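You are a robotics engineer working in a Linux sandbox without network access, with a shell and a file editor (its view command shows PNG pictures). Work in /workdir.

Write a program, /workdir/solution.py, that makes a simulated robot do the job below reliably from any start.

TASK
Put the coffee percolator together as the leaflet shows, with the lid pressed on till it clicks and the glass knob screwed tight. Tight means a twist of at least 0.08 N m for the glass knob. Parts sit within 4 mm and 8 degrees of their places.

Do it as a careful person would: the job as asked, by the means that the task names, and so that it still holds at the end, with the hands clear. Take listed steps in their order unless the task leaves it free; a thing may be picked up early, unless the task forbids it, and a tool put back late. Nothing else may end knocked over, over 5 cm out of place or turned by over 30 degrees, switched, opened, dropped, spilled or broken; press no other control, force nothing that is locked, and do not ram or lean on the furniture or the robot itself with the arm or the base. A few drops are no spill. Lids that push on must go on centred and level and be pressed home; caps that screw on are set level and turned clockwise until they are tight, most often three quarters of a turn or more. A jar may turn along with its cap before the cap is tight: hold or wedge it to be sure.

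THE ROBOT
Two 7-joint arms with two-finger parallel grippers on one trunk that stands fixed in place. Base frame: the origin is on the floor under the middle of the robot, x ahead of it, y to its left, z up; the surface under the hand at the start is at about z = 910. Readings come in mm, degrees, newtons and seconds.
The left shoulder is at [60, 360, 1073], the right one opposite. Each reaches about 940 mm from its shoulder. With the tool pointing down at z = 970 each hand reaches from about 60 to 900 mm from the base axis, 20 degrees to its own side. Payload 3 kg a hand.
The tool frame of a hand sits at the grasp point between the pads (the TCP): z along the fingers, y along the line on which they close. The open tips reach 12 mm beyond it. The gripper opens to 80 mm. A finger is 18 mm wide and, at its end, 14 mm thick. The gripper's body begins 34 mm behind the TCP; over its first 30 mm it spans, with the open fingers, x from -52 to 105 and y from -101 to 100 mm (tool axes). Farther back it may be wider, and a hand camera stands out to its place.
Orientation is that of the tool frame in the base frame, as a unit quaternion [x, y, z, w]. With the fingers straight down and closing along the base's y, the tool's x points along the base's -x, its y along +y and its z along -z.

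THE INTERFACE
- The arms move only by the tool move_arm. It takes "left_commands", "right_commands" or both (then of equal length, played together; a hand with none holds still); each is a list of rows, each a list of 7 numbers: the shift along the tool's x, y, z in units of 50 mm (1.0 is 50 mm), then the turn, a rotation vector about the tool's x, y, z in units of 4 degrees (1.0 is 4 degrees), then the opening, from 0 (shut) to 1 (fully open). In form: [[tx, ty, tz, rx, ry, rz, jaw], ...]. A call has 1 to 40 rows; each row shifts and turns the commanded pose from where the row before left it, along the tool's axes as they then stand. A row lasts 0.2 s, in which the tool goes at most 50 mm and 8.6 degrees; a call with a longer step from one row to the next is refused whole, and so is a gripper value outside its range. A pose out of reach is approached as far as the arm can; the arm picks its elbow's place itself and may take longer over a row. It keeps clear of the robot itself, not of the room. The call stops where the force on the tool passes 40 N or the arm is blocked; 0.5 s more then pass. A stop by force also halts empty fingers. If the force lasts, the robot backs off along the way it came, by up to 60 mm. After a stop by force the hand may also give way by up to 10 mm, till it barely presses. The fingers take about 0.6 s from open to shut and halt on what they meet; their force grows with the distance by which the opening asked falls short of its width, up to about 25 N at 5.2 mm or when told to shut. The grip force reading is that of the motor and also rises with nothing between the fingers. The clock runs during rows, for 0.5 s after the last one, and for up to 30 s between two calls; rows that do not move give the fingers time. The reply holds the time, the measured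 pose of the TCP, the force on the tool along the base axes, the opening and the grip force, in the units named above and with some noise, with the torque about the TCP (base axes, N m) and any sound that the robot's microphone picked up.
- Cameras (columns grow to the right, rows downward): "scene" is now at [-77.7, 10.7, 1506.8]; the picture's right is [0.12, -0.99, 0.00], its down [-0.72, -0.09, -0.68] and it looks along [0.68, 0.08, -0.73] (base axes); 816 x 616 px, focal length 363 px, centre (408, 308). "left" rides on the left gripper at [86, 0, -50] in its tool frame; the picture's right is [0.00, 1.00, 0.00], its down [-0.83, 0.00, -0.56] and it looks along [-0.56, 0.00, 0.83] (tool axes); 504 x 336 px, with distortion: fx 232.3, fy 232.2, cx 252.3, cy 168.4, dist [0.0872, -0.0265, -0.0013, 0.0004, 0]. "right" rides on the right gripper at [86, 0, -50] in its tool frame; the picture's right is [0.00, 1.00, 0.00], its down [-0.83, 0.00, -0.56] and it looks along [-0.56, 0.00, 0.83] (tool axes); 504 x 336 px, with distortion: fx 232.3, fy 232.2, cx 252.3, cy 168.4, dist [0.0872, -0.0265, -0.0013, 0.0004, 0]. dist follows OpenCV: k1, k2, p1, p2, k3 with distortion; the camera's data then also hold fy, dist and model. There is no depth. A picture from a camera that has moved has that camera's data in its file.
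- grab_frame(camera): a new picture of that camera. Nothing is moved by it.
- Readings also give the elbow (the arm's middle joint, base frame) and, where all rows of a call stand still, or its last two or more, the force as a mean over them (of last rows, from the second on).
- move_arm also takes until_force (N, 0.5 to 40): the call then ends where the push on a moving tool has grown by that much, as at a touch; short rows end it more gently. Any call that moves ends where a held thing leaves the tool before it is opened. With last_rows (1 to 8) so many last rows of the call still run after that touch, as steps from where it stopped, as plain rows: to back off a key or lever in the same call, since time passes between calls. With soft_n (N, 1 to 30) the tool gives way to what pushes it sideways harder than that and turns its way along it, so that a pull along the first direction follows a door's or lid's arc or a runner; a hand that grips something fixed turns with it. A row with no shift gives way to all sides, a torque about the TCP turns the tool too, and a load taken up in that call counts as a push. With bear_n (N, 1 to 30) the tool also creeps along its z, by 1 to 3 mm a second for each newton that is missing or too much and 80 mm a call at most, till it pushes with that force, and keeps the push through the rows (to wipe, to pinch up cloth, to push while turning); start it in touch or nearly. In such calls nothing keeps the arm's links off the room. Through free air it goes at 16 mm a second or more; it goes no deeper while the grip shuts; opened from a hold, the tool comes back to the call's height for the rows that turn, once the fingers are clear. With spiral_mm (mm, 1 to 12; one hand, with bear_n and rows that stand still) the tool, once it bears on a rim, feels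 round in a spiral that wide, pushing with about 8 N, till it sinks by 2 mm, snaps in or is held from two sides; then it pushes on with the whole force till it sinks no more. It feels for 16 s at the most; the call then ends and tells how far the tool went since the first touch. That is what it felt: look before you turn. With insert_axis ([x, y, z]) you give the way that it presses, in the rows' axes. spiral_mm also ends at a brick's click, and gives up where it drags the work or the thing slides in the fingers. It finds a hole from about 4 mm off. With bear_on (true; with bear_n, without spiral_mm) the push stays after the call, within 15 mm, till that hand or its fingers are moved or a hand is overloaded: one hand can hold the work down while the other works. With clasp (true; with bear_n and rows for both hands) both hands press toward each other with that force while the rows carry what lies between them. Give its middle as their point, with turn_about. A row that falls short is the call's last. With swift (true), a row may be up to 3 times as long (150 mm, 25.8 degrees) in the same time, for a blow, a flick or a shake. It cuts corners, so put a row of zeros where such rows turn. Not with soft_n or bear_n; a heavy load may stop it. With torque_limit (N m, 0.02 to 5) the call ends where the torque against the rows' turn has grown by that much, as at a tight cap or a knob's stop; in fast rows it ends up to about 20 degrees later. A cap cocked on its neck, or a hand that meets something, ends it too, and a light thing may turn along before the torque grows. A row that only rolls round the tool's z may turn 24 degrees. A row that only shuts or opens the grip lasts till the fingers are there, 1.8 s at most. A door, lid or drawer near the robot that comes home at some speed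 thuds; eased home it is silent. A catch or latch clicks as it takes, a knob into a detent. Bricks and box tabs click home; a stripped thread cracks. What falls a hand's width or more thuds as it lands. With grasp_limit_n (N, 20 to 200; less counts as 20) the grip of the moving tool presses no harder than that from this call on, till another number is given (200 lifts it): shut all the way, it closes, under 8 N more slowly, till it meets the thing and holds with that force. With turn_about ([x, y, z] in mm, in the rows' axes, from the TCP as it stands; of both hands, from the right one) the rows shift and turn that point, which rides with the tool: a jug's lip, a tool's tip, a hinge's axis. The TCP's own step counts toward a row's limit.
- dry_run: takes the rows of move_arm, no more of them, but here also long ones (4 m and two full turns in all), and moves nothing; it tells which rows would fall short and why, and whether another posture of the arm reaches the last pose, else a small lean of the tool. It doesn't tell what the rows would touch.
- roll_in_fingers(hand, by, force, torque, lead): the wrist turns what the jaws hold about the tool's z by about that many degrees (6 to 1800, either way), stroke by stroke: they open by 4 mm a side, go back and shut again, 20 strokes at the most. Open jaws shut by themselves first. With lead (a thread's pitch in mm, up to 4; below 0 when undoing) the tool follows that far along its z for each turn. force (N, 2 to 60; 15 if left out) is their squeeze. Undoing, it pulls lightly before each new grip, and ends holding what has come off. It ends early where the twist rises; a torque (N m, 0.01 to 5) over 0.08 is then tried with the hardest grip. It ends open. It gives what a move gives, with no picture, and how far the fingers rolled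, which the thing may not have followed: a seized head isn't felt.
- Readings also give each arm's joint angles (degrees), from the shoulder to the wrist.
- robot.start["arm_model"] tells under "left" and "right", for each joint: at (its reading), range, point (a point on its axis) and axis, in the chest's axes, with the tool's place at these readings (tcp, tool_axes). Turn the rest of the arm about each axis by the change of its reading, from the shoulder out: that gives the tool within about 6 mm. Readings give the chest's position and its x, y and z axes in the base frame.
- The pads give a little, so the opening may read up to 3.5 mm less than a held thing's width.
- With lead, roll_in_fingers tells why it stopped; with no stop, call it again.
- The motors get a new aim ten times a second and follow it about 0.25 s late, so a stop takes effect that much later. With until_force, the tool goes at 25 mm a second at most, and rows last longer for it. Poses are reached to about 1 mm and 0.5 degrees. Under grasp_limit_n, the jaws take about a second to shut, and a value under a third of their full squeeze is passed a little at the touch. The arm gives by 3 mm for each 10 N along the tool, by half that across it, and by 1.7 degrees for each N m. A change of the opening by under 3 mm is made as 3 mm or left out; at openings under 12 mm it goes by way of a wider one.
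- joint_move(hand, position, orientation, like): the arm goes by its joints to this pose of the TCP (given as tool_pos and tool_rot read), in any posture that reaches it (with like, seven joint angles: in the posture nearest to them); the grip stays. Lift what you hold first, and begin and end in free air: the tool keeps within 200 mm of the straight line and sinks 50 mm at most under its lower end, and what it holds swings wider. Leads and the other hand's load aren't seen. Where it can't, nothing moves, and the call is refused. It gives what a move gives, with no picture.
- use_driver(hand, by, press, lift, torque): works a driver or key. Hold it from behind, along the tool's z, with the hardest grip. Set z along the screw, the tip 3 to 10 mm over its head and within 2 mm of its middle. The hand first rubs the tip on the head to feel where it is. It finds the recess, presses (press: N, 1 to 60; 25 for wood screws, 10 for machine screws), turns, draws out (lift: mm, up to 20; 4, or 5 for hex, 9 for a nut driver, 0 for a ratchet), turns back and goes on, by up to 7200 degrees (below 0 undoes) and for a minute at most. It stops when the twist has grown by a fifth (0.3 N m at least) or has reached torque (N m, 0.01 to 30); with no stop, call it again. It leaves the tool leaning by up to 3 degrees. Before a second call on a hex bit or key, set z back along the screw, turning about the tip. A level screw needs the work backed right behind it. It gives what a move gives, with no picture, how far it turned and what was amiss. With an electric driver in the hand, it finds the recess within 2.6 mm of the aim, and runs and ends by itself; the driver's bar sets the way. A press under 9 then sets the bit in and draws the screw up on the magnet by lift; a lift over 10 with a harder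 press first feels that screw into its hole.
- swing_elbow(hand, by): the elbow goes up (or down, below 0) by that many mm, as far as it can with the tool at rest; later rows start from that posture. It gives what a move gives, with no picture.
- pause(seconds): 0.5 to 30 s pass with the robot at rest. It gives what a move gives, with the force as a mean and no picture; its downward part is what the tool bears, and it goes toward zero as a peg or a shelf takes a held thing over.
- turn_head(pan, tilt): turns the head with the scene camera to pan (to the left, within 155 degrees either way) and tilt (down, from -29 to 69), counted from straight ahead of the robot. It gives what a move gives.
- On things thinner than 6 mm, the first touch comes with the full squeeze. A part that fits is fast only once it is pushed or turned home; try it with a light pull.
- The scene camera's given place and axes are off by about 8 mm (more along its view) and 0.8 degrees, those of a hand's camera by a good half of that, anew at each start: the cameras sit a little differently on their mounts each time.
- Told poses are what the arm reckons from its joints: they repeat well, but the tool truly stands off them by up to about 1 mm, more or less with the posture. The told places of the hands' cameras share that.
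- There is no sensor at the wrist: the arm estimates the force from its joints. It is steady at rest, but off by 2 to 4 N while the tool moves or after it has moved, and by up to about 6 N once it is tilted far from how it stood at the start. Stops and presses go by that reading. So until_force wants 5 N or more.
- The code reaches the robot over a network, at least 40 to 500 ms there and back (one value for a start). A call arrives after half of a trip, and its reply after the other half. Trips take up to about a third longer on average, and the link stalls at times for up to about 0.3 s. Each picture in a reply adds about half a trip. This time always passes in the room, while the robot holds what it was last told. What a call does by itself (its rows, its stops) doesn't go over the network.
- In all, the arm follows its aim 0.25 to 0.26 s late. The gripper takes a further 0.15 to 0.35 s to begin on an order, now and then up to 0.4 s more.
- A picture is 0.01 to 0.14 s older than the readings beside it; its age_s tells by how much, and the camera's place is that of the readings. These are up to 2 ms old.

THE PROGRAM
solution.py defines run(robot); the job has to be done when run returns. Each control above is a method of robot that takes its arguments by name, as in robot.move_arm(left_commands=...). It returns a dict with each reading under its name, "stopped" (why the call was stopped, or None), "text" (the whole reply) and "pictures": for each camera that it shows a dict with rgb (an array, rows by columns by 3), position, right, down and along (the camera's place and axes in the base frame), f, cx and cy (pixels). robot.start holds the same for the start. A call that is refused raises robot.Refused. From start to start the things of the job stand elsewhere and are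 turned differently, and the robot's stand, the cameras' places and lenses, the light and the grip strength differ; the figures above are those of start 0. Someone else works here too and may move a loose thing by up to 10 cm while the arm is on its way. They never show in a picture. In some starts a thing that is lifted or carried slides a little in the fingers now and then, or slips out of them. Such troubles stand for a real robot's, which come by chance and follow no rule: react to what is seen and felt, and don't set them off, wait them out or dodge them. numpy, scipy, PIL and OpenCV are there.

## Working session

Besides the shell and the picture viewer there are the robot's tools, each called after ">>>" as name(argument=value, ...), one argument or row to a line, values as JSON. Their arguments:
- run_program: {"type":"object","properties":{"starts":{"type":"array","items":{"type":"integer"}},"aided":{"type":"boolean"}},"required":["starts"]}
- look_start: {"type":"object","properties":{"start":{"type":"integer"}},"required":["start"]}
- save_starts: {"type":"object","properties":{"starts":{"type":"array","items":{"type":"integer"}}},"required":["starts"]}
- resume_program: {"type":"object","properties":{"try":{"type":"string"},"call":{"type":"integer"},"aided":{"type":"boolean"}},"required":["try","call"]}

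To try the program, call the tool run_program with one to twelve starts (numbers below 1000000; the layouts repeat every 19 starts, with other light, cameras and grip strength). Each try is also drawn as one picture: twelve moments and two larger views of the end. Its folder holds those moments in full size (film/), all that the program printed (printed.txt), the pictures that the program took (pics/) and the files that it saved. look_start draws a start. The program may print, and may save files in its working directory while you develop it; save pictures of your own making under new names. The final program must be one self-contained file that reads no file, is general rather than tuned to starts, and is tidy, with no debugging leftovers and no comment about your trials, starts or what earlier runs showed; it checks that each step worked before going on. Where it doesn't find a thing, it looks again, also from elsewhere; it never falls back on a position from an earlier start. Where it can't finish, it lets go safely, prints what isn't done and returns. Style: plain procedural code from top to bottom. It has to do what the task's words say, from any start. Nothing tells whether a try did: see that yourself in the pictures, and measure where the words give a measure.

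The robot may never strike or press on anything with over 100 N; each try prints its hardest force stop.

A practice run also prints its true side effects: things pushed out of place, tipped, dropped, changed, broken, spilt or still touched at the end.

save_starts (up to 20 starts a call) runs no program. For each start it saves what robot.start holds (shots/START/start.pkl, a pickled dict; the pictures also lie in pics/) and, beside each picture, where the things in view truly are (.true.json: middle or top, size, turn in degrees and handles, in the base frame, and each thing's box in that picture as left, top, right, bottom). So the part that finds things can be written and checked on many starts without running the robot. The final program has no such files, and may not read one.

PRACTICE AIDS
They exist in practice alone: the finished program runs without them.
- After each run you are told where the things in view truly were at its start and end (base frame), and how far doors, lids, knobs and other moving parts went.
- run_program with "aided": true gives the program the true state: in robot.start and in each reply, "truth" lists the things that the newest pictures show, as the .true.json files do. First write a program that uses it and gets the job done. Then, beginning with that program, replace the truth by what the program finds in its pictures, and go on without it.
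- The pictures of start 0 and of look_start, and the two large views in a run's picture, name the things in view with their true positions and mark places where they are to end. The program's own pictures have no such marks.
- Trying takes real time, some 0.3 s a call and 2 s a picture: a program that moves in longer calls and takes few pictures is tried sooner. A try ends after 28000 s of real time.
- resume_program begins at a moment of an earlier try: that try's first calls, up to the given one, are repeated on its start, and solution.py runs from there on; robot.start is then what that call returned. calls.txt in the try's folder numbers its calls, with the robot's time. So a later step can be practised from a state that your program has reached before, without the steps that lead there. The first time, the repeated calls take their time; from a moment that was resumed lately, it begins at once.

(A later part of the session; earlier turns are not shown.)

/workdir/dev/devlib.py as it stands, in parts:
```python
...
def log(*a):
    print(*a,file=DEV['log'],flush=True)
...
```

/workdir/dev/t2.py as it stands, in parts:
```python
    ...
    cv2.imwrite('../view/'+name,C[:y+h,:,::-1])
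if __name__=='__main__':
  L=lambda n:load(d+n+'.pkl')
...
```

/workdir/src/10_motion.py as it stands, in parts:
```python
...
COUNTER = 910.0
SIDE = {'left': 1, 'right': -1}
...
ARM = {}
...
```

```bash
cd /workdir && cat > tools/shots.py <<'E'
import sys,glob,pickle,cv2,numpy as np
def load(f):
    d=pickle.load(open(f,'rb')); d['pic']['rgb']=cv2.imdecode(d['pic'].pop('png'),1); d['file']=f; return d
def montage(ims,cols,sc,out,labels=None):
    ims=[cv2.resize(i,None,fx=sc,fy=sc,interpolation=cv2.INTER_AREA if sc<1 else cv2.INTER_CUBIC) for i in ims]
    h=max(i.shape[0] for i in ims); w=max(i.shape[1] for i in ims)
    W=np.zeros((h*((len(ims)+cols-1)//cols),w*cols,3),np.uint8)
    for k,i in enumerate(ims):
        if i.ndim==2: i=np.dstack([i]*3)
        i=np.ascontiguousarray(i)
        if labels: cv2.putText(i,str(labels[k]),(3,12),0,0.42,(255,255,0),1,cv2.LINE_AA)
        W[k//cols*h:k//cols*h+i.shape[0],k%cols*w:k%cols*w+i.shape[1]]=i
    cv2.imwrite('/workdir/view/'+out,W[:,:,::-1])
if __name__=='__main__':
    run,tag,cols,sc=sys.argv[1:5]
    D=[load(f) for f in sorted(glob.glob('/workdir/runs/%s/[0-9]*_?.pkl'%run))]
    D=[d for d in D if any(t in d['tag'] or d['file'].split('/')[-1].startswith(t) for t in tag.split(','))]
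    montage([d['pic']['rgb'] for d in D],int(cols),float(sc),'a.png',[d['file'].split('/')[-1][:-4]+' '+d['tag'] for d in D])
E
grep -v "truth .*survey" runs/011_start4/log.txt | sed -n '/rim$/,$p' | grep -v "move l\|shot" | cut -c1-200; grep "truth.* pot" runs/011_start1[25]/log.txt | cut -c1-120; grep -c "out of reach" runs/011*/log.txt; python tools/shots.py 011_start15 survey 4 0.8
```

```text
44 paus r [400.5, -480.2, 1260.9] y-0 t-0.1 r0.1 F [1.6, 0.6, -0.9] Tz 0.1 w 79.9 t 89.5 {'seconds': 1} 
   truth 045_l pot [784.0, 83.0, 978.0, 1, -91.0] [909.0, 1047.0]
47 paus r [400.4, -480.3, 1260.9] y-0 t-0.1 r0.1 F [1.7, 0.4, -1.7] Tz 0.09 w 79.9 t 93.9 {'seconds': 1} 
   truth 048_l pot [756.0, 83.0, 979.0, 2, -91.0] [909.0, 1050.0]
50 paus r [400.5, -480.3, 1260.9] y-0 t-0.1 r0.1 F [1.7, 0.7, -1.7] Tz 0.08 w 79.9 t 98.0 {'seconds': 1} 
   truth 051_l pot [755.0, 112.0, 979.0, 2, -91.0] [909.0, 1049.0]
53 paus r [400.3, -480.3, 1260.9] y-0 t-0.1 r0.1 F [1.5, 0.6, -1.7] Tz 0.06 w 79.9 t 102.3 {'seconds': 1} 
   truth 054_l pot [783.0, 113.0, 978.0, 0, -91.0] [910.0, 1046.0]
56 paus r [400.5, -480.2, 1260.9] y-0 t-0.1 r0.1 F [1.7, 0.6, -1.6] Tz 0.06 w 79.9 t 106.6 {'seconds': 1} 
   truth 057_l pot [784.0, 83.0, 979.0, 1, -91.0] [910.0, 1048.0]
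59 paus r [400.6, -480.3, 1260.9] y-0 t-0.2 r0.1 F [1.6, 0.5, -1.6] Tz 0.05 w 79.9 t 110.4 {'seconds': 1} 
   truth 060_l pot [785.0, 83.0, 993.0, 2, -91.0] [924.0, 1063.0]
62 paus r [400.6, -480.2, 1260.9] y-0 t-0.2 r0.1 F [1.5, 0.5, -1.0] Tz 0.04 w 79.9 t 114.7 {'seconds': 1} 
   truth 063_l pot [765.0, 103.0, 993.0, 2, -91.0] [924.0, 1063.0]
65 paus r [400.6, -480.2, 1260.9] y-0 t-0.2 r0.1 F [1.8, 1.1, -1.9] Tz 0.01 w 79.9 t 119.1 {'seconds': 1} 
   truth 066_l pot [765.0, 103.0, 1029.0, 2, -91.0] [958.0, 1099.0]
68 paus r [400.6, -480.2, 1260.9] y-0 t-0.2 r0.1 F [1.6, 1.5, -2.0] Tz 0.01 w 79.9 t 123.5 {'seconds': 1} 
   truth 069_l pot [785.0, 83.0, 1029.0, 2, -91.0] [958.0, 1099.0]
71 paus r [400.6, -480.3, 1260.8] y-0 t-0.2 r0.1 F [1.7, 1.5, -2.2] Tz -0.03 w 79.9 t 127.9 {'seconds': 1} 
   truth 072_l pot [786.0, 83.0, 994.0, 2, -91.0] [923.0, 1064.0]
74 paus r [400.6, -480.2, 1260.9] y-0 t-0.1 r0.1 F [1.8, 1.5, -2.2] Tz -0.04 w 79.9 t 131.7 {'seconds': 1} 
   truth 075_l pot [785.0, 82.0, 979.0, 2, -91.0] [909.0, 1049.0]
   truth 078_l pot [786.0, 82.0, 977.0, 0, -91.0] [910.0, 1045.0]
runs/011_start12/log.txt:   truth  pot [774.0, 118.0, 977.0, 0, -90.0] [910.0, 1045.0]
runs/011_start12/log.txt:   truth 045_l pot [772.0, 118.0, 978.0, 1, -90.0] [909.0, 1048.0]
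runs/011_start12/log.txt:   truth 048_l pot [744.0, 118.0, 979.0, 2, -90.0] [909.0, 1049.0]
runs/011_start12/log.txt:   truth 051_l pot [743.0, 147.0, 979.0, 2, -90.0] [909.0, 1049.0]
runs/011_start12/log.txt:   truth 054_l pot [772.0, 148.0, 978.0, 1, -90.0] [909.0, 1047.0]
runs/011_start12/log.txt:   truth 057_l pot [773.0, 119.0, 978.0, 1, -90.0] [910.0, 1047.0]
runs/011_start12/log.txt:   truth 060_l pot [773.0, 118.0, 993.0, 2, -90.0] [923.0, 1064.0]
runs/011_start12/log.txt:   truth 063_l pot [753.0, 137.0, 993.0, 2, -90.0] [923.0, 1064.0]
runs/011_start12/log.txt:   truth 066_l pot [753.0, 137.0, 1029.0, 2, -90.0] [958.0, 1099.0]
runs/011_start12/log.txt:   truth 069_l pot [773.0, 117.0, 1029.0, 2, -90.0] [958.0, 1099.0]
runs/011_start12/log.txt:   truth 072_l pot [773.0, 117.0, 994.0, 2, -90.0] [924.0, 1064.0]
runs/011_start12/log.txt:   truth 075_l pot [774.0, 117.0, 979.0, 2, -90.0] [909.0, 1050.0]
runs/011_start12/log.txt:   truth 078_l pot [775.0, 116.0, 977.0, 0, -91.0] [910.0, 1045.0]
runs/011_start15/log.txt:   truth  pot [757.0, 144.0, 977.0, 0, -92.0] [910.0, 1045.0]
runs/011_start15/log.txt:   truth 045_l pot [756.0, 144.0, 978.0, 1, -92.0] [910.0, 1047.0]
runs/011_start15/log.txt:   truth 048_l pot [727.0, 143.0, 979.0, 2, -92.0] [909.0, 1049.0]
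runs/011_start15/log.txt:   truth 051_l pot [726.0, 174.0, 979.0, 2, -92.0] [909.0, 1049.0]
runs/011_start15/log.txt:   truth 054_l pot [755.0, 175.0, 978.0, 1, -92.0] [910.0, 1047.0]
runs/011_start15/log.txt:   truth 057_l pot [756.0, 144.0, 979.0, 1, -92.0] [909.0, 1048.0]
runs/011_start15/log.txt:   truth 060_l pot [757.0, 144.0, 994.0, 2, -92.0] [924.0, 1063.0]
runs/011_start15/log.txt:   truth 063_l pot [738.0, 164.0, 993.0, 2, -92.0] [923.0, 1063.0]
runs/011_start15/log.txt:   truth 066_l pot [737.0, 163.0, 1028.0, 2, -92.0] [958.0, 1098.0]
runs/011_start15/log.txt:   truth 069_l pot [757.0, 144.0, 1029.0, 2, -92.0] [959.0, 1098.0]
runs/011_start15/log.txt:   truth 072_l pot [758.0, 144.0, 993.0, 2, -92.0] [923.0, 1063.0]
runs/011_start15/log.txt:   truth 075_l pot [757.0, 143.0, 979.0, 2, -95.0] [909.0, 1050.0]
runs/011_start15/log.txt:   truth 078_l pot [758.0, 142.0, 977.0, 0, -95.0] [910.0, 1045.0]
runs/011_start12/log.txt:1
runs/011_start15/log.txt:1
runs/011_start4/log.txt:1
```

View /workdir/view/a.png

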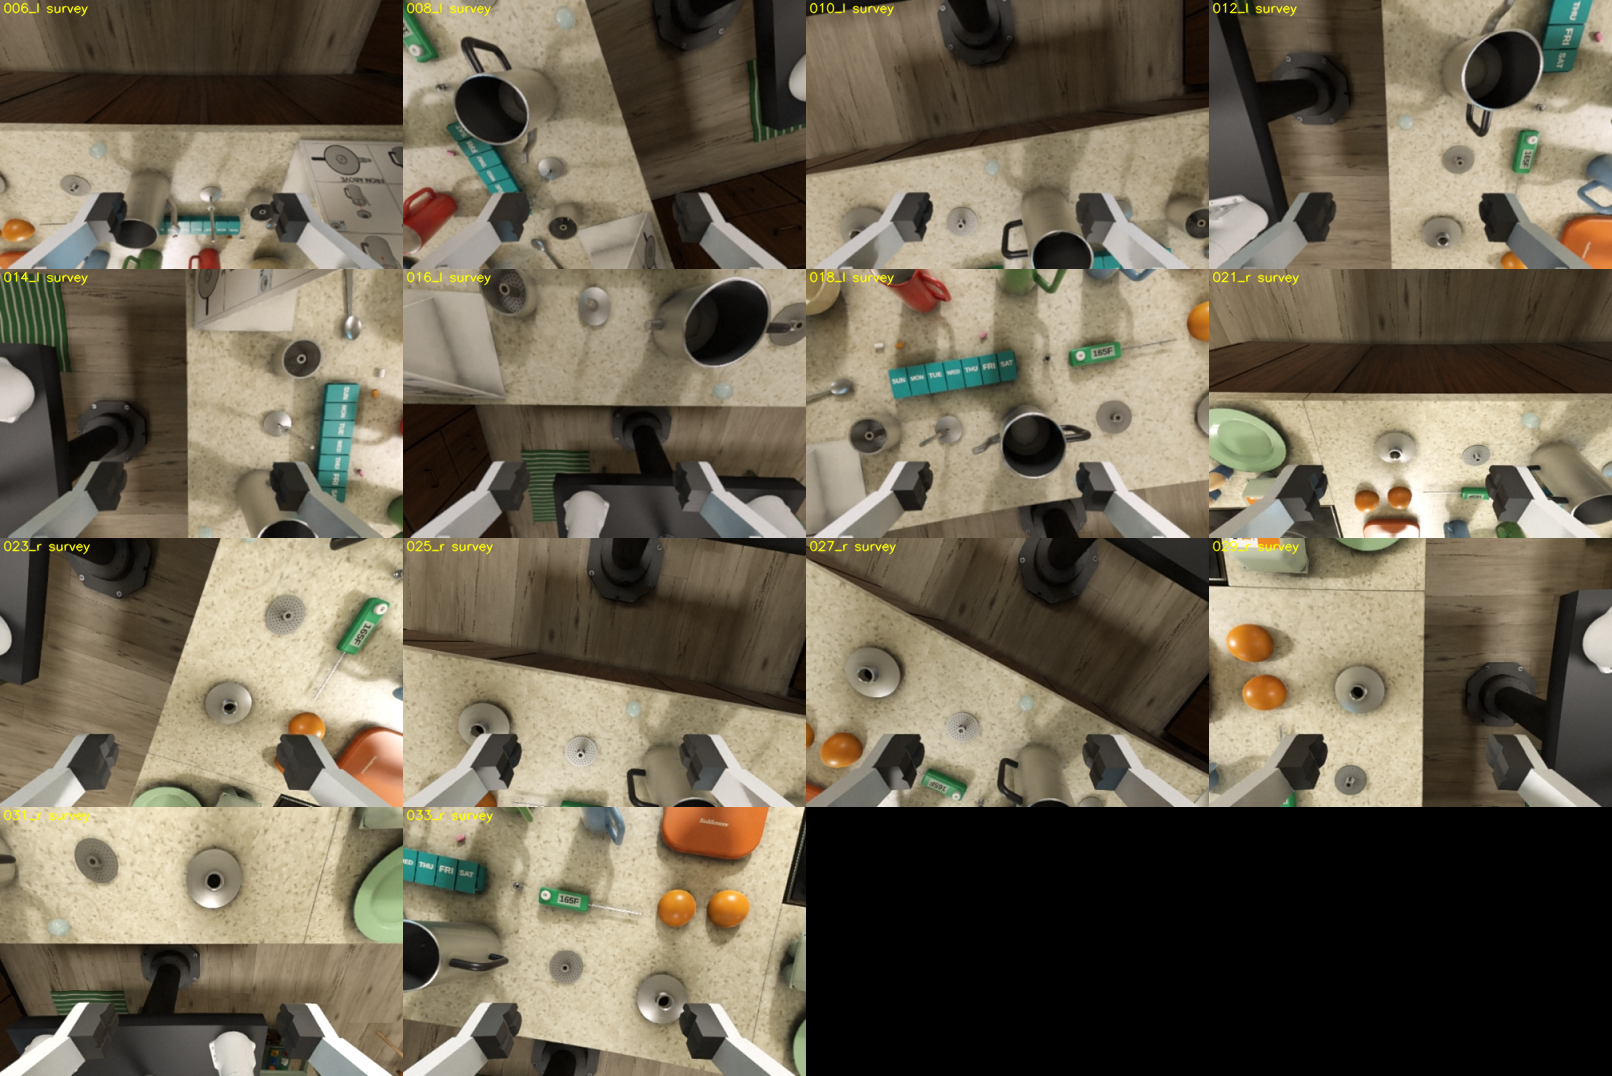

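```bash
cd /workdir && grep "out of reach" runs/011_start4/log.txt | cut -c1-250; cat > src/20_camera.py <<'E'


# ---------------------------------------------------------------- the hand cameras

def camera_pose(view, fix=None):
    """Place and axes of a picture's camera, corrected for how it sits on its mount."""
    fix = ARM[view['hand']]['fix'] if fix is None else fix
    axes = view['axes']
    return view['position'] + axes @ fix[:3], axes @ Rotation.from_rotvec(fix[3:6], degrees=True).as_matrix()


def project(view, points):
    place, axes = camera_pose(view)
    local = (np.asarray(points) - place) @ axes
    x, y = (local[..., k] / np.maximum(local[..., 2], 1e-3) for k in (0, 1))
    k1, k2, p1, p2, k3 = view['dist']
    r2 = np.minimum(x * x + y * y, 2.0)
    gain = 1 + r2 * (k1 + r2 * (k2 + r2 * k3))
    u = view['f'] * (x * gain + 2 * p1 * x * y + p2 * (r2 + 2 * x * x)) + view['cx']
    v = view['fy'] * (y * gain + p1 * (r2 + 2 * y * y) + 2 * p2 * x * y) + view['cy']
    return np.clip(np.stack([u, v], -1), -2000, 2000).astype(np.float32)


def sight_lines(view, pixels):
    lens = np.array([[view['f'], 0, view['cx']], [0, view['fy'], view['cy']], [0, 0, 1]])
    flat = cv2.undistortPointsIter(np.reshape(pixels, (-1, 1, 2)).astype(float), lens, np.array(view['dist'], float),
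                                   None, None, (3, 30, 1e-9))[:, 0]
    return np.c_[flat, np.ones(len(flat))]


def sample(image, pixels):
    return cv2.remap(image, pixels, None, cv2.INTER_LINEAR)


def level_grid(box, z, cell):
    """Points of a level plane; box is (x from, x to, y from, y to)."""
    xs, ys = np.arange(box[0], box[1], cell), np.arange(box[2], box[3], cell)
    return np.stack(np.broadcast_arrays(xs[:, None], ys[None], z), -1)


def hull_mask(view, points, mask):
    cv2.fillConvexPoly(mask, cv2.convexHull(project(view, points).reshape(-1, 2).astype(np.int32)), 0)


def prepare(picture, hand):
    arm = ARM[hand]
    view = dict(picture, hand=hand, position=np.array(picture['position'], float))
    left, _, right = np.linalg.svd(np.array([picture['right'], picture['down'], picture['along']], float).T)
    view['axes'] = left @ right
    view['log'] = np.log(picture['rgb'].astype(np.float32) + 12)
    view['clear'] = np.zeros(picture['rgb'].shape[:2], np.float32)
    view['clear'][3:-3, 3:-3] = 1
    for side in (1, -1):
        for outline in (((-1, 14), (16, 14), (-1, -14), (22, -14)), ((-1, -10), (20, 0), (10, -45), (42, -45))):
            corners = [(x, side * (arm['width'] / 2 + y), z) for x in (-11, 11) for y, z in outline]
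            hull_mask(view, arm['at'] + np.array(corners) @ arm['axes'].T, view['clear'])
    return view


def counter_texture(view, grid, cell):
    """The picture laid on a level grid with its shading taken out, and where it is usable."""
    pixels = project(view, grid)
    grey = cv2.remap(view['log'].mean(2), pixels, None, cv2.INTER_CUBIC, borderMode=cv2.BORDER_REPLICATE)
    away = grid - camera_pose(view)[0]
    usable = (sample(view['clear'], pixels) > 0.99) & (np.hypot(away[..., 0], away[..., 1]) < -1.2 * away[..., 2])
    return cv2.GaussianBlur(grey, (0, 0), 0.7) - cv2.GaussianBlur(grey, (0, 0), 4 / cell), usable


def match_patches(views, box, z, cell, reach):
    """Pairs of sight lines that meet on the same patch of the counter's pattern."""
    half = 12
    grid = level_grid(box, z, cell)
    layers = [counter_texture(view, grid, cell) for view in views]
    whole = [cv2.erode(usable.astype(np.uint8), np.ones((2 * half + 1,) * 2)) > 0 for _, usable in layers]
    edge = half + reach
    pairs = []
    for a in range(len(views)):
        for b in range(a):
            found = []
            for i, j in np.argwhere((whole[a] & whole[b])[edge:-edge:16, edge:-edge:16]) * 16 + edge:
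                fit = cv2.matchTemplate(layers[b][0][i - edge:i + edge + 1, j - edge:j + edge + 1],
                                        layers[a][0][i - half:i + half + 1, j - half:j + half + 1],
                                        cv2.TM_CCOEFF_NORMED)
                k, m = np.unravel_index(fit.argmax(), fit.shape)
                if fit[k, m] < 0.6 or not 0 < k < 2 * reach or not 0 < m < 2 * reach:
                    continue
                after, before = fit[[k + 1, k], [m, m + 1]], fit[[k - 1, k], [m, m - 1]]
                bend = 2 * fit[k, m] - after - before
                if bend.min() > 0.04:
                    shift = np.array([k, m]) - reach + 0.5 * (after - before) / bend
                    found.append([grid[i, j], grid[i, j] + np.r_[shift * cell, 0]])
            if len(found) > 3:
                found = np.array(found)
                pairs.append([(views[n], sight_lines(views[n], project(views[n], found[:, k])))
                              for k, n in enumerate((a, b))])
    return pairs


def on_level(view, lines, z, fix=None):
    place, axes = camera_pose(view, fix)
    lines = lines @ axes.T
    return place + lines * ((z - place[2]) / lines[:, 2])[:, None]


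def calibrate(views, box, z=COUNTER):
    """Find how both cameras sit on their mounts and the counter's height; returns height and misfit."""
    for cell, reach, scales in ((2.0, 18, (5, 1.5, 0.5)), (1.5, 4, (0.4,)), (1.2, 3, (0.3,))):
        pairs = []
        for hand in SIDE:
            pairs += match_patches([view for view in views if view['hand'] == hand], box, z, cell, reach)

        def gaps(values):
            fix = dict(zip(SIDE, (values[:6], values[6:12])))
            ends = [[on_level(view, lines, values[12], fix[view['hand']]) for view, lines in pair] for pair in pairs]
            return np.concatenate([(a - b)[:, :2].ravel() for a, b in ends]
                                  + [values[:12] / np.tile([20, 20, 20, 2, 2, 2], 2), (values[12:] - COUNTER) / 10])

        values = np.r_[ARM['left']['fix'], ARM['right']['fix'], z]
        for scale in scales:
            values = least_squares(gaps, values, loss='cauchy', f_scale=scale).x
        ARM['left']['fix'], ARM['right']['fix'], z = values[:6], values[6:12], values[12]
    return z, np.median(np.abs(gaps(values))), len(gaps(values))
E
cat > dev/off.py <<'E'
import sys,glob,time,os
sys.path.insert(0,'/workdir/tools')
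from shots import *
for f in sorted(glob.glob('/workdir/src/[0-9]*.py')): exec(compile(open(f).read(),f,'exec'))
np.set_printoptions(precision=2,suppress=True,linewidth=170)
def dataset(run,tag=''):
    D=[load(f) for f in sorted(glob.glob('/workdir/runs/%s/[0-9]*_?.pkl'%run))]
    return [d for d in D if any(d['tag'].startswith(t) for t in tag.split(','))]
def reset():
    for h in SIDE: ARM[h]=dict(fix=np.zeros(6),holds=None)
def toview(d):
    h=d['hand']; fix=ARM[h]['fix']; ARM[h]=dict(d['arm']); ARM[h]['fix']=fix
    v=prepare(d['pic'],h); v['d']=d; return v
E
cat > dev/t4.py <<'E'
from off import *
for run in ['011_start4','011_start12','011_start15']:
    reset(); D=dataset(run,'survey'); V=[toview(d) for d in D]
    t=time.time(); r=calibrate(V,(380,1080,-560,620)); print(run,r,ARM['left']['fix'],ARM['right']['fix'],time.time()-t)
    D=dataset(run,'survey,rim'); V=[toview(d) for d in D[:17]+D[-1:]]
    t=time.time(); r=calibrate(V,(380,1080,-560,620)); print(run,r,ARM['left']['fix'],ARM['right']['fix'],time.time()-t)
V=[toview(d) for d in D]
montage([(v['rgb']*(0.5+0.5*v['clear'][...,None])).astype(np.uint8) for v in (V[0],V[7],V[14],V[17])],2,1,'a.png')
E
cd dev && python t4.py
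```

```text
26 move r [577.8, -27.7, 1224.1] y28 t-22.7 r0.1 F [-1.3, 0.4, -2.5] Tz 0.25 w 79.9 t 52.7  ['right hand out of reach, approached as far as the arm can: row 4 (row 4: the arm is stretched; short by 7.0 mm and 6.0 degrees)']
011_start4 (np.float64(909.694163193367), np.float64(0.1683186068478335), 14955) [  0.54   1.14 -12.8   -0.09  -0.02   0.01] [ 0.71  3.42  7.9   0.19  0.08 -0.29] 6.576143026351929
011_start4 (np.float64(909.6726362563306), np.float64(0.17681660450929826), 20289) [  0.46   0.86 -12.83  -0.12  -0.01   0.01] [ 0.74  3.43  7.94  0.2   0.08 -0.29] 8.870659828186035
011_start12 (np.float64(910.776942927487), np.float64(0.20532124995077083), 15225) [ 1.29  1.27 -7.55 -0.23  0.1  -0.31] [-2.09 -1.64 -0.28  0.07  0.41  0.16] 6.417943477630615
011_start12 (np.float64(910.4989752014908), np.float64(0.22079458633811555), 20139) [ 1.35  1.72 -7.14 -0.16  0.09 -0.34] [-2.1  -1.68 -0.09  0.07  0.41  0.16] 9.302971124649048
011_start15 (np.float64(909.3962298357167), np.float64(0.2292116998943925), 15315) [ 1.89  1.18 -3.95 -0.1   0.18 -0.21] [ 1.94  2.99  6.73  0.27  0.14 -0.19] 6.650780439376831
011_start15 (np.float64(909.2678536521837), np.float64(0.22567098942991493), 20545) [ 1.91  1.59 -3.88 -0.04  0.18 -0.23] [ 1.99  2.96  6.82  0.27  0.13 -0.19] 9.330770015716553
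```

View /workdir/view/a.png

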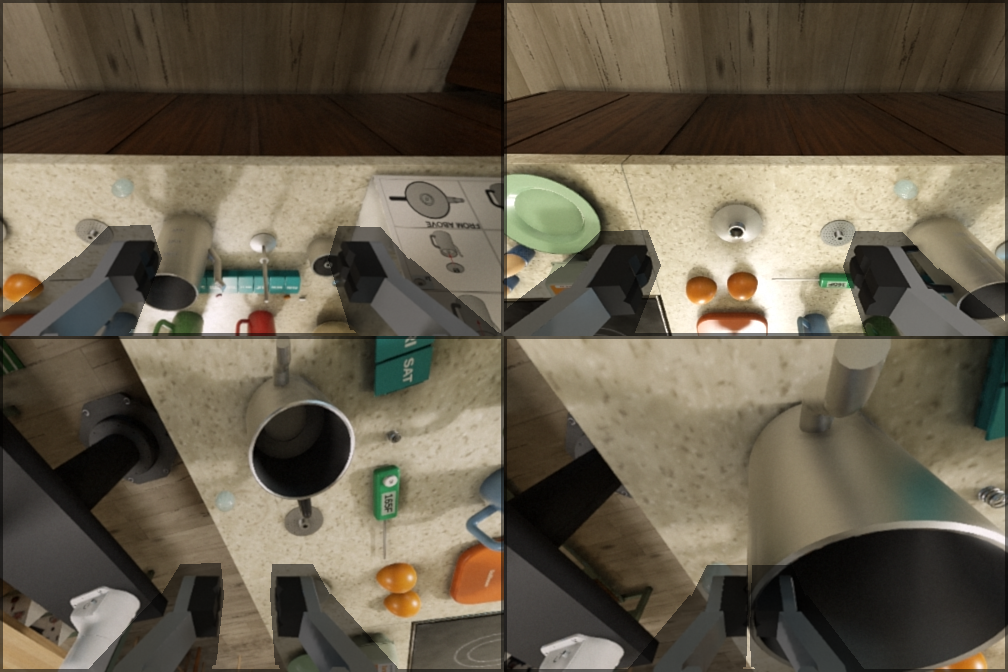

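```bash
cd /workdir/dev && cat > t5.py <<'E'
from off import *
BOX=(380,1080,-560,680)
CAL={}
def cal(run):
    reset(); D=dataset(run,'survey'); V=[toview(d) for d in D]
    f='/workdir/runs/%s/cal.pk'%run
    if not os.path.exists(f):
        z=calibrate(V,(380,1080,-560,620))[0]; pickle.dump((z,ARM['left']['fix'],ARM['right']['fix']),open(f,'wb'))
    z,ARM['left']['fix'],ARM['right']['fix']=pickle.load(open(f,'rb'))
    return V,z
def bare_votes(V,z,cell=2.0):
    grid=level_grid(BOX,z,cell); L=[]
    blur=lambda a:cv2.GaussianBlur(a,(0,0),3.0)
    for v in V:
        t,u=counter_texture(v,grid,cell)
        t=np.clip(t,-0.06,0.06)
        L.append((t,u,np.sqrt(blur(t*t))+1e-4))
    votes=np.zeros((len(V),)+grid.shape[:2],np.uint8)
    for a in range(len(V)):
        for b in range(a):
            if np.linalg.norm(V[a]['position']-V[b]['position'])<60: continue
            ok=(blur(L[a][0]*L[b][0])>0.6*L[a][2]*L[b][2])&L[a][1]&L[b][1]
            votes[a]+=ok; votes[b]+=ok
    return votes,grid
if __name__=='__main__':
  ims=[]
  for run in ['011_start4','011_start12','011_start15']:
    V,z=cal(run); t=time.time()
    votes,grid=bare_votes(V,z)
    seen=[cv2.morphologyEx((w>=2).astype(np.uint8),cv2.MORPH_OPEN,np.ones((5,5))) for w in votes]
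    bare=np.sum(seen,0)
    G=level_grid(BOX,z,6.0); H=np.full(G.shape[:2],300.)
    for h in range(290,-1,-10):
        free=np.zeros(H.shape)
        for v,s in zip(V,seen):
            c=camera_pose(v)[0]; P=c[:2]+(G[...,:2]-c[:2])*(c[2]-z)/(c[2]-z-h)
            ij=((P-[BOX[0],BOX[2]])/2).astype(np.float32)
            free+=cv2.remap(s,ij[...,1],ij[...,0],cv2.INTER_NEAREST)
        H[free>=1]=h
    print(time.time()-t)
    med=np.nanmedian([np.where(counter_texture(v,grid,2)[1][...,None],sample(v['rgb'],project(v,grid)),np.nan) for v in V],0)
    ims+=[np.nan_to_num(med).astype(np.uint8),cv2.applyColorMap((bare*25).clip(0,255).astype(np.uint8),cv2.COLORMAP_JET)[...,::-1],cv2.resize(cv2.applyColorMap((H*0.85).astype(np.uint8),cv2.COLORMAP_TURBO)[...,::-1],bare.shape[::-1],interpolation=0)]
  montage(ims,3,0.86,'a.png')
E
python t5.py 2>&1 | grep -v Warn
```

```text
  med=np.nanmedian([np.where(counter_texture(v,grid,2)[1][...,None],sample(v['rgb'],project(v,grid)),np.nan) for v in V],0)
0.48010969161987305
0.47872447967529297
0.4999058246612549
```

View /workdir/view/a.png

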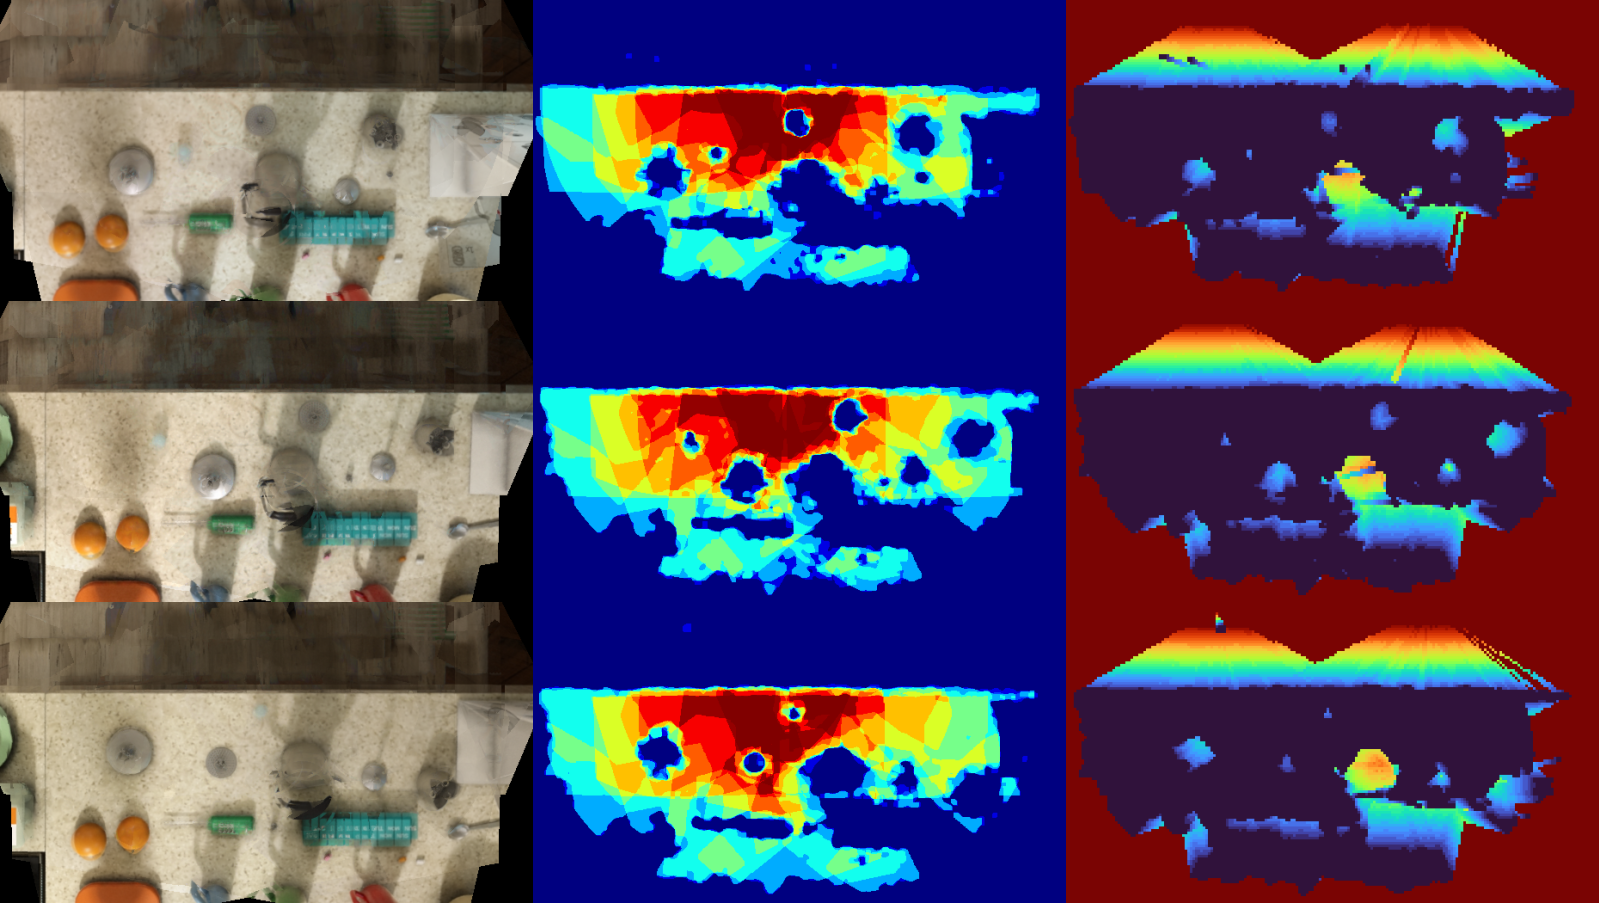

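```bash
cd /workdir && cat dev/e7.py dev/e8.py; cut -c1-330 runs/009_start0/printed.txt | head -40; grep -n "snap" -B6 -A3 runs/006_start0/printed.txt | cut -c1-220
```

```text
def tr(robot,h,tag):
    r=robot.grab_frame(camera=h); d={x['name'].split()[-1]:x for x in r['truth']}
    print('      ',[(k,d[k]['centre'],d[k]['yaw']) for k in ('pot','lid','knob') if k in d])
def run(robot):
    note(robot.start); h='right'
    print([l for l in robot.start['text'].split('\n') if 'allow' in l])
    def turn(deg,n,f,**kw):
        r=note(robot.move_arm(right_commands=[[0,0,0,0,0,deg/n/4,0]]*n+[[0]*7]*2,bear_n=f,**kw)); show('turn %g'%deg,h,r); tr(robot,h,'')
        return r
    def back(deg):
        jaws(robot,h,46)
        r=note(robot.move_arm(right_commands=[[0,0,0,0,0,-deg/8/4,46/80]]*8)); show('back',h,r)
        jaws(robot,h,0)
    back(100)
    for k in range(2):
        for i in range(3): turn(40,6,8)
        back(120)
    for i in range(5): turn(15,5,15)
    for i in range(12): turn(4,4,15)
def tr(robot,h,tag=''):
    r=robot.grab_frame(camera=h); d={x['name'].split()[-1]:x for x in r['truth']}
    print('      ',[(k,d[k]['centre'],d[k]['yaw']) for k in ('pot','lid','knob') if k in d],'rel',(d['lid']['yaw']-d['knob']['yaw']+28)%360,'LF',S['r'].get('left_mean force',S['r']['left_contact_force']))
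def run(robot):
    note(robot.start); h='right'
    b=np.radians(125); u=np.array([np.cos(b),np.sin(b),0]); c=np.array([607,115,995.])
    R=down(125-180,50)
    go(robot,'left',c+u*200+[0,0,130],R,jaw=0.0)
    go(robot,'left',c+u*140+[0,0,40],R)
    go(robot,'left',c+u*74,R,step=10,until_force=6,still=3); shot(robot,'left','wedge'); shot(robot,'scene','wedge')
    tr(robot,h)
    for i in range(4):
        r=note(robot.roll_in_fingers(hand=h,by=360 if i<2 else 120,torque=0.15,lead=3)); show('roll',h,r); tr(robot,h); shot(robot,'left','wedge')
    jaws(robot,h,0); tr(robot,h)
    for i in range(14):
        r=note(robot.move_arm(right_commands=[[0,0,0,0,0,0.25,0]]*2+[[0]*7]*3)); show('turn',h,r); tr(robot,h)
go [ 492.3  278.8 1125. ] l [491.8, 278.9, 1124.9] lean [ 25.4 -35.9] F [-0.6, 0.6, 1.3] Tz 0.18 w 0.0 18.5 t 201.8 
go [ 526.7  229.7 1035. ] l [526.9, 229.8, 1034.3] lean [ 25.3 -35.9] F [0.2, -0.5, 1.5] Tz 0.22 w 0.0 17.9 t 203.2 
go [564.6 175.6 995. ] l [564.0, 175.1, 995.0] lean [ 24.7 -36.1] F [-1.7, 0.8, 1.4] Tz 0.24 w 0.0 18.4 t 207.4 
   truth 00_wedge pot [606.0, 113.0, 978.0, 0, -90.0] [910.0, 1045.0]
   truth 00_wedge plate [607.0, 114.0, 1033.0, 0, 18.0] [1025.0, 1041.0]
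   truth 00_wedge lid [606.0, 115.0, 1055.0, 0, -105.0] [1039.0, 1071.0]
   truth 00_wedge knob [606.0, 115.0, 1082.0, 0, -78.0] [1067.0, 1098.0]
       [('pot', [606.0, 113.0, 978.0], -90.0), ('lid', [606.0, 115.0, 1055.0], -105.0), ('knob', [606.0, 115.0, 1082.0], -78.0)] rel 1.0 LF [-1.64, 0.79, 1.31]
roll r [607.6, 114.2, 1084.3] lean [-0.5 -0.5] F [0.7, 1.2, -1.0] Tz 0.11 w 50.0 0.1 t 236.3 ['fingers rolled: 360.0', 'strokes: 3']
       [('pot', [606.0, 112.0, 977.0], -109.0), ('lid', [607.0, 114.0, 1055.0], -124.0), ('knob', [607.0, 114.0, 1078.0], -79.0)] rel 343.0 LF [0.53, -0.39, 0.14]
   truth 02_wedge pot [606.0, 112.0, 977.0, 0, -109.0] [910.0, 1045.0]
   truth 02_wedge lid [607.0, 114.0, 1055.0, 0, -124.0] [1039.0, 1070.0]
   truth 02_wedge knob [607.0, 114.0, 1078.0, 0, -79.0] [1063.0, 1094.0]
roll r [606.7, 113.3, 1084.6] lean [-0.4 -0.6] F [0.7, 1.2, -0.9] Tz 0.07 w 50.8 0.0 t 262.3 ['fingers rolled: 122.0', 'strokes: 3', 'stopped: the twist at the wrist rose to the torque asked for']
       [('pot', [605.0, 114.0, 977.0], 148.0), ('lid', [607.0, 113.0, 1055.0], 131.0), ('knob', [607.0, 113.0, 1078.0], 158.0)] rel 1.0 LF [0.13, -2.13, 1.82]
   truth 03_wedge pot [605.0, 114.0, 977.0, 0, 148.0] [910.0, 1045.0]
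   truth 03_wedge lid [607.0, 113.0, 1055.0, 0, 131.0] [1039.0, 1070.0]
   truth 03_wedge knob [607.0, 113.0, 1078.0, 0, 158.0] [1063.0, 1094.0]
roll r [605.9, 113.2, 1084.9] lean [-0.5 -0.4] F [0.6, 1.6, 0.6] Tz 0.0 w 50.6 0.1 t 275.4 ['fingers rolled: 2.0', 'strokes: 2', 'stopped: the twist at the wrist rose to the torque asked for']
       [('pot', [604.0, 114.0, 977.0], 145.0), ('lid', [606.0, 112.0, 1055.0], 126.0), ('knob', [606.0, 112.0, 1078.0], 153.0)] rel 1.0 LF [0.6, -1.79, 1.87]
   truth 04_wedge pot [604.0, 114.0, 977.0, 0, 145.0] [910.0, 1045.0]
   truth 04_wedge lid [606.0, 112.0, 1055.0, 0, 126.0] [1039.0, 1070.0]
   truth 04_wedge knob [606.0, 112.0, 1078.0, 0, 153.0] [1063.0, 1094.0]
roll r [605.4, 112.9, 1084.6] lean [-0.4 -0.4] F [1.6, 1.6, -0.6] Tz 0.07 w 50.8 0.1 t 288.5 ['fingers rolled: 2.0', 'strokes: 2', 'stopped: the twist at the wrist rose to the torque asked for']
       [('pot', [604.0, 113.0, 977.0], 145.0), ('lid', [605.0, 111.0, 1055.0], 125.0), ('knob', [605.0, 111.0, 1078.0], 152.0)] rel 1.0 LF [-0.23, -0.21, 1.34]
   truth 05_wedge pot [604.0, 113.0, 977.0, 0, 145.0] [910.0, 1045.0]
   truth 05_wedge lid [605.0, 111.0, 1055.0, 0, 125.0] [1039.0, 1070.0]
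   truth 05_wedge knob [605.0, 111.0, 1078.0, 0, 152.0] [1063.0, 1094.0]
jaws 0 r [605.4, 112.9, 1084.5] lean [-0.4 -0.4] F [1.6, 1.5, -0.6] Tz 0.08 w 32.8 25.0 t 290.5 
       [('pot', [603.0, 113.0, 977.0], 145.0), ('lid', [605.0, 111.0, 1055.0], 125.0), ('knob', [605.0, 111.0, 1078.0], 152.0)] rel 1.0 LF [-0.27, -0.21, 1.31]
turn r [605.3, 112.9, 1084.5] lean [-0.4 -0.2] F [0.8, 1.5, -0.2] Tz 0.18 w 32.8 25.3 t 292.2 
       [('pot', [603.0, 113.0, 977.0], 143.0), ('lid', [605.0, 112.0, 1055.0], 123.0), ('knob', [605.0, 112.0, 1078.0], 150.0)] rel 1.0 LF [-0.3, -0.22, 1.32]
turn r [605.2, 112.7, 1084.5] lean [-0.4 -0.2] F [-0.1, 0.6, 0.4] Tz 0.24 w 32.8 25.4 t 294.0 
       [('pot', [603.0, 113.0, 977.0], 142.0), ('lid', [605.0, 111.0, 1055.0], 121.0), ('knob', [605.0, 111.0, 1078.0], 148.0)] rel 1.0 LF [0.96, 0.97, 1.41]
turn r [605.0, 112.5, 1084.5] lean [-0.4 -0.4] F [-1.1, -0.3, -0.5] Tz 0.27 w 32.8 24.7 t 295.8 
       [('pot', [603.0, 113.0, 977.0], 142.0), ('lid', [605.0, 111.0, 1055.0], 119.0), ('knob', [605.0, 111.0, 1078.0], 146.0)] rel 1.0 LF [1.37, 1.43, 1.38]
turn r [605.5, 112.5, 1084.6] lean [-0.5 -0.3] F [-1.9, -0.8, -0.2] Tz 0.23 w 32.8 24.6 t 297.6 
       [('pot', [603.0, 113.0, 978.0], 142.0), ('lid', [605.0, 111.0, 1055.0], 117.0), ('knob', [605.0, 111.0, 1078.0], 144.0)] rel 1.0 LF [1.57, 1.02, 1.52]
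turn r [605.3, 112.2, 1084.5] lean [-0.4 -0.4] F [0.1, -0.2, -1.0] Tz 0.26 w 32.8 25.1 t 299.4 
       [('pot', [603.0, 113.0, 977.0], 142.0), ('lid', [605.0, 111.0, 1055.0], 115.0), ('knob', [605.0, 111.0, 1078.0], 142.0)] rel 1.0 LF [1.09, 1.26, 1.01]
26-chest position: [-0.2, -0.1, 1072.9]
27-chest axes: [[1.0, 0.0, 0.0], [0.0, 1.0, 0.0], [0.0, 0.0, 1.0]]
28-head pan, tilt: [7.1, 46.8]
29-go [ 500  400 1230] l [499.6, 400.6, 1229.9] lean [ 10.  -16.9] F [-1.2, -1.6, -0.3] Tz 0.18 w 26.2 0.1 t 158.5 
30-go [ 607.  116. 1100.] r [607.5, 115.8, 1099.6] lean [0.1 0.2] F [1.8, 1.6, 0.3] Tz -0.01 w 16.4 0.0 t 160.2 
31-go [ 607.  116. 1090.] r [607.4, 115.9, 1090.7] lean [0.2 0.2] F [0.9, 1.2, 0.1] Tz 0.13 w 16.4 0.0 t 161.2 
32:go [ 607.  116. 1070.] r [607.3, 116.7, 1082.6] lean [0.2 0. ] F [1.3, 1.6, 1.2] Tz 0.12 w 16.4 0.0 t 164.5 ['heard: snap', "stopped in row 13 (right hand): the force on the tool changed by as much as was asked; the c
33-bear 6 r [607.3, 116.7, 1082.6] lean [0.3 0. ] F [0.7, 1.3, 5.4] Tz 0.12 w 16.4 0.1 t 166.3 
34-bear 10 r [607.3, 116.8, 1082.6] lean [0.3 0. ] F [0.4, 0.9, 9.8] Tz 0.12 w 16.4 0.1 t 168.3 
35-bear 14 r [607.3, 116.8, 1082.6] lean [0.2 0. ] F [0.2, 0.9, 14.6] Tz 0.14 w 16.4 0.1 t 170.2 
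```

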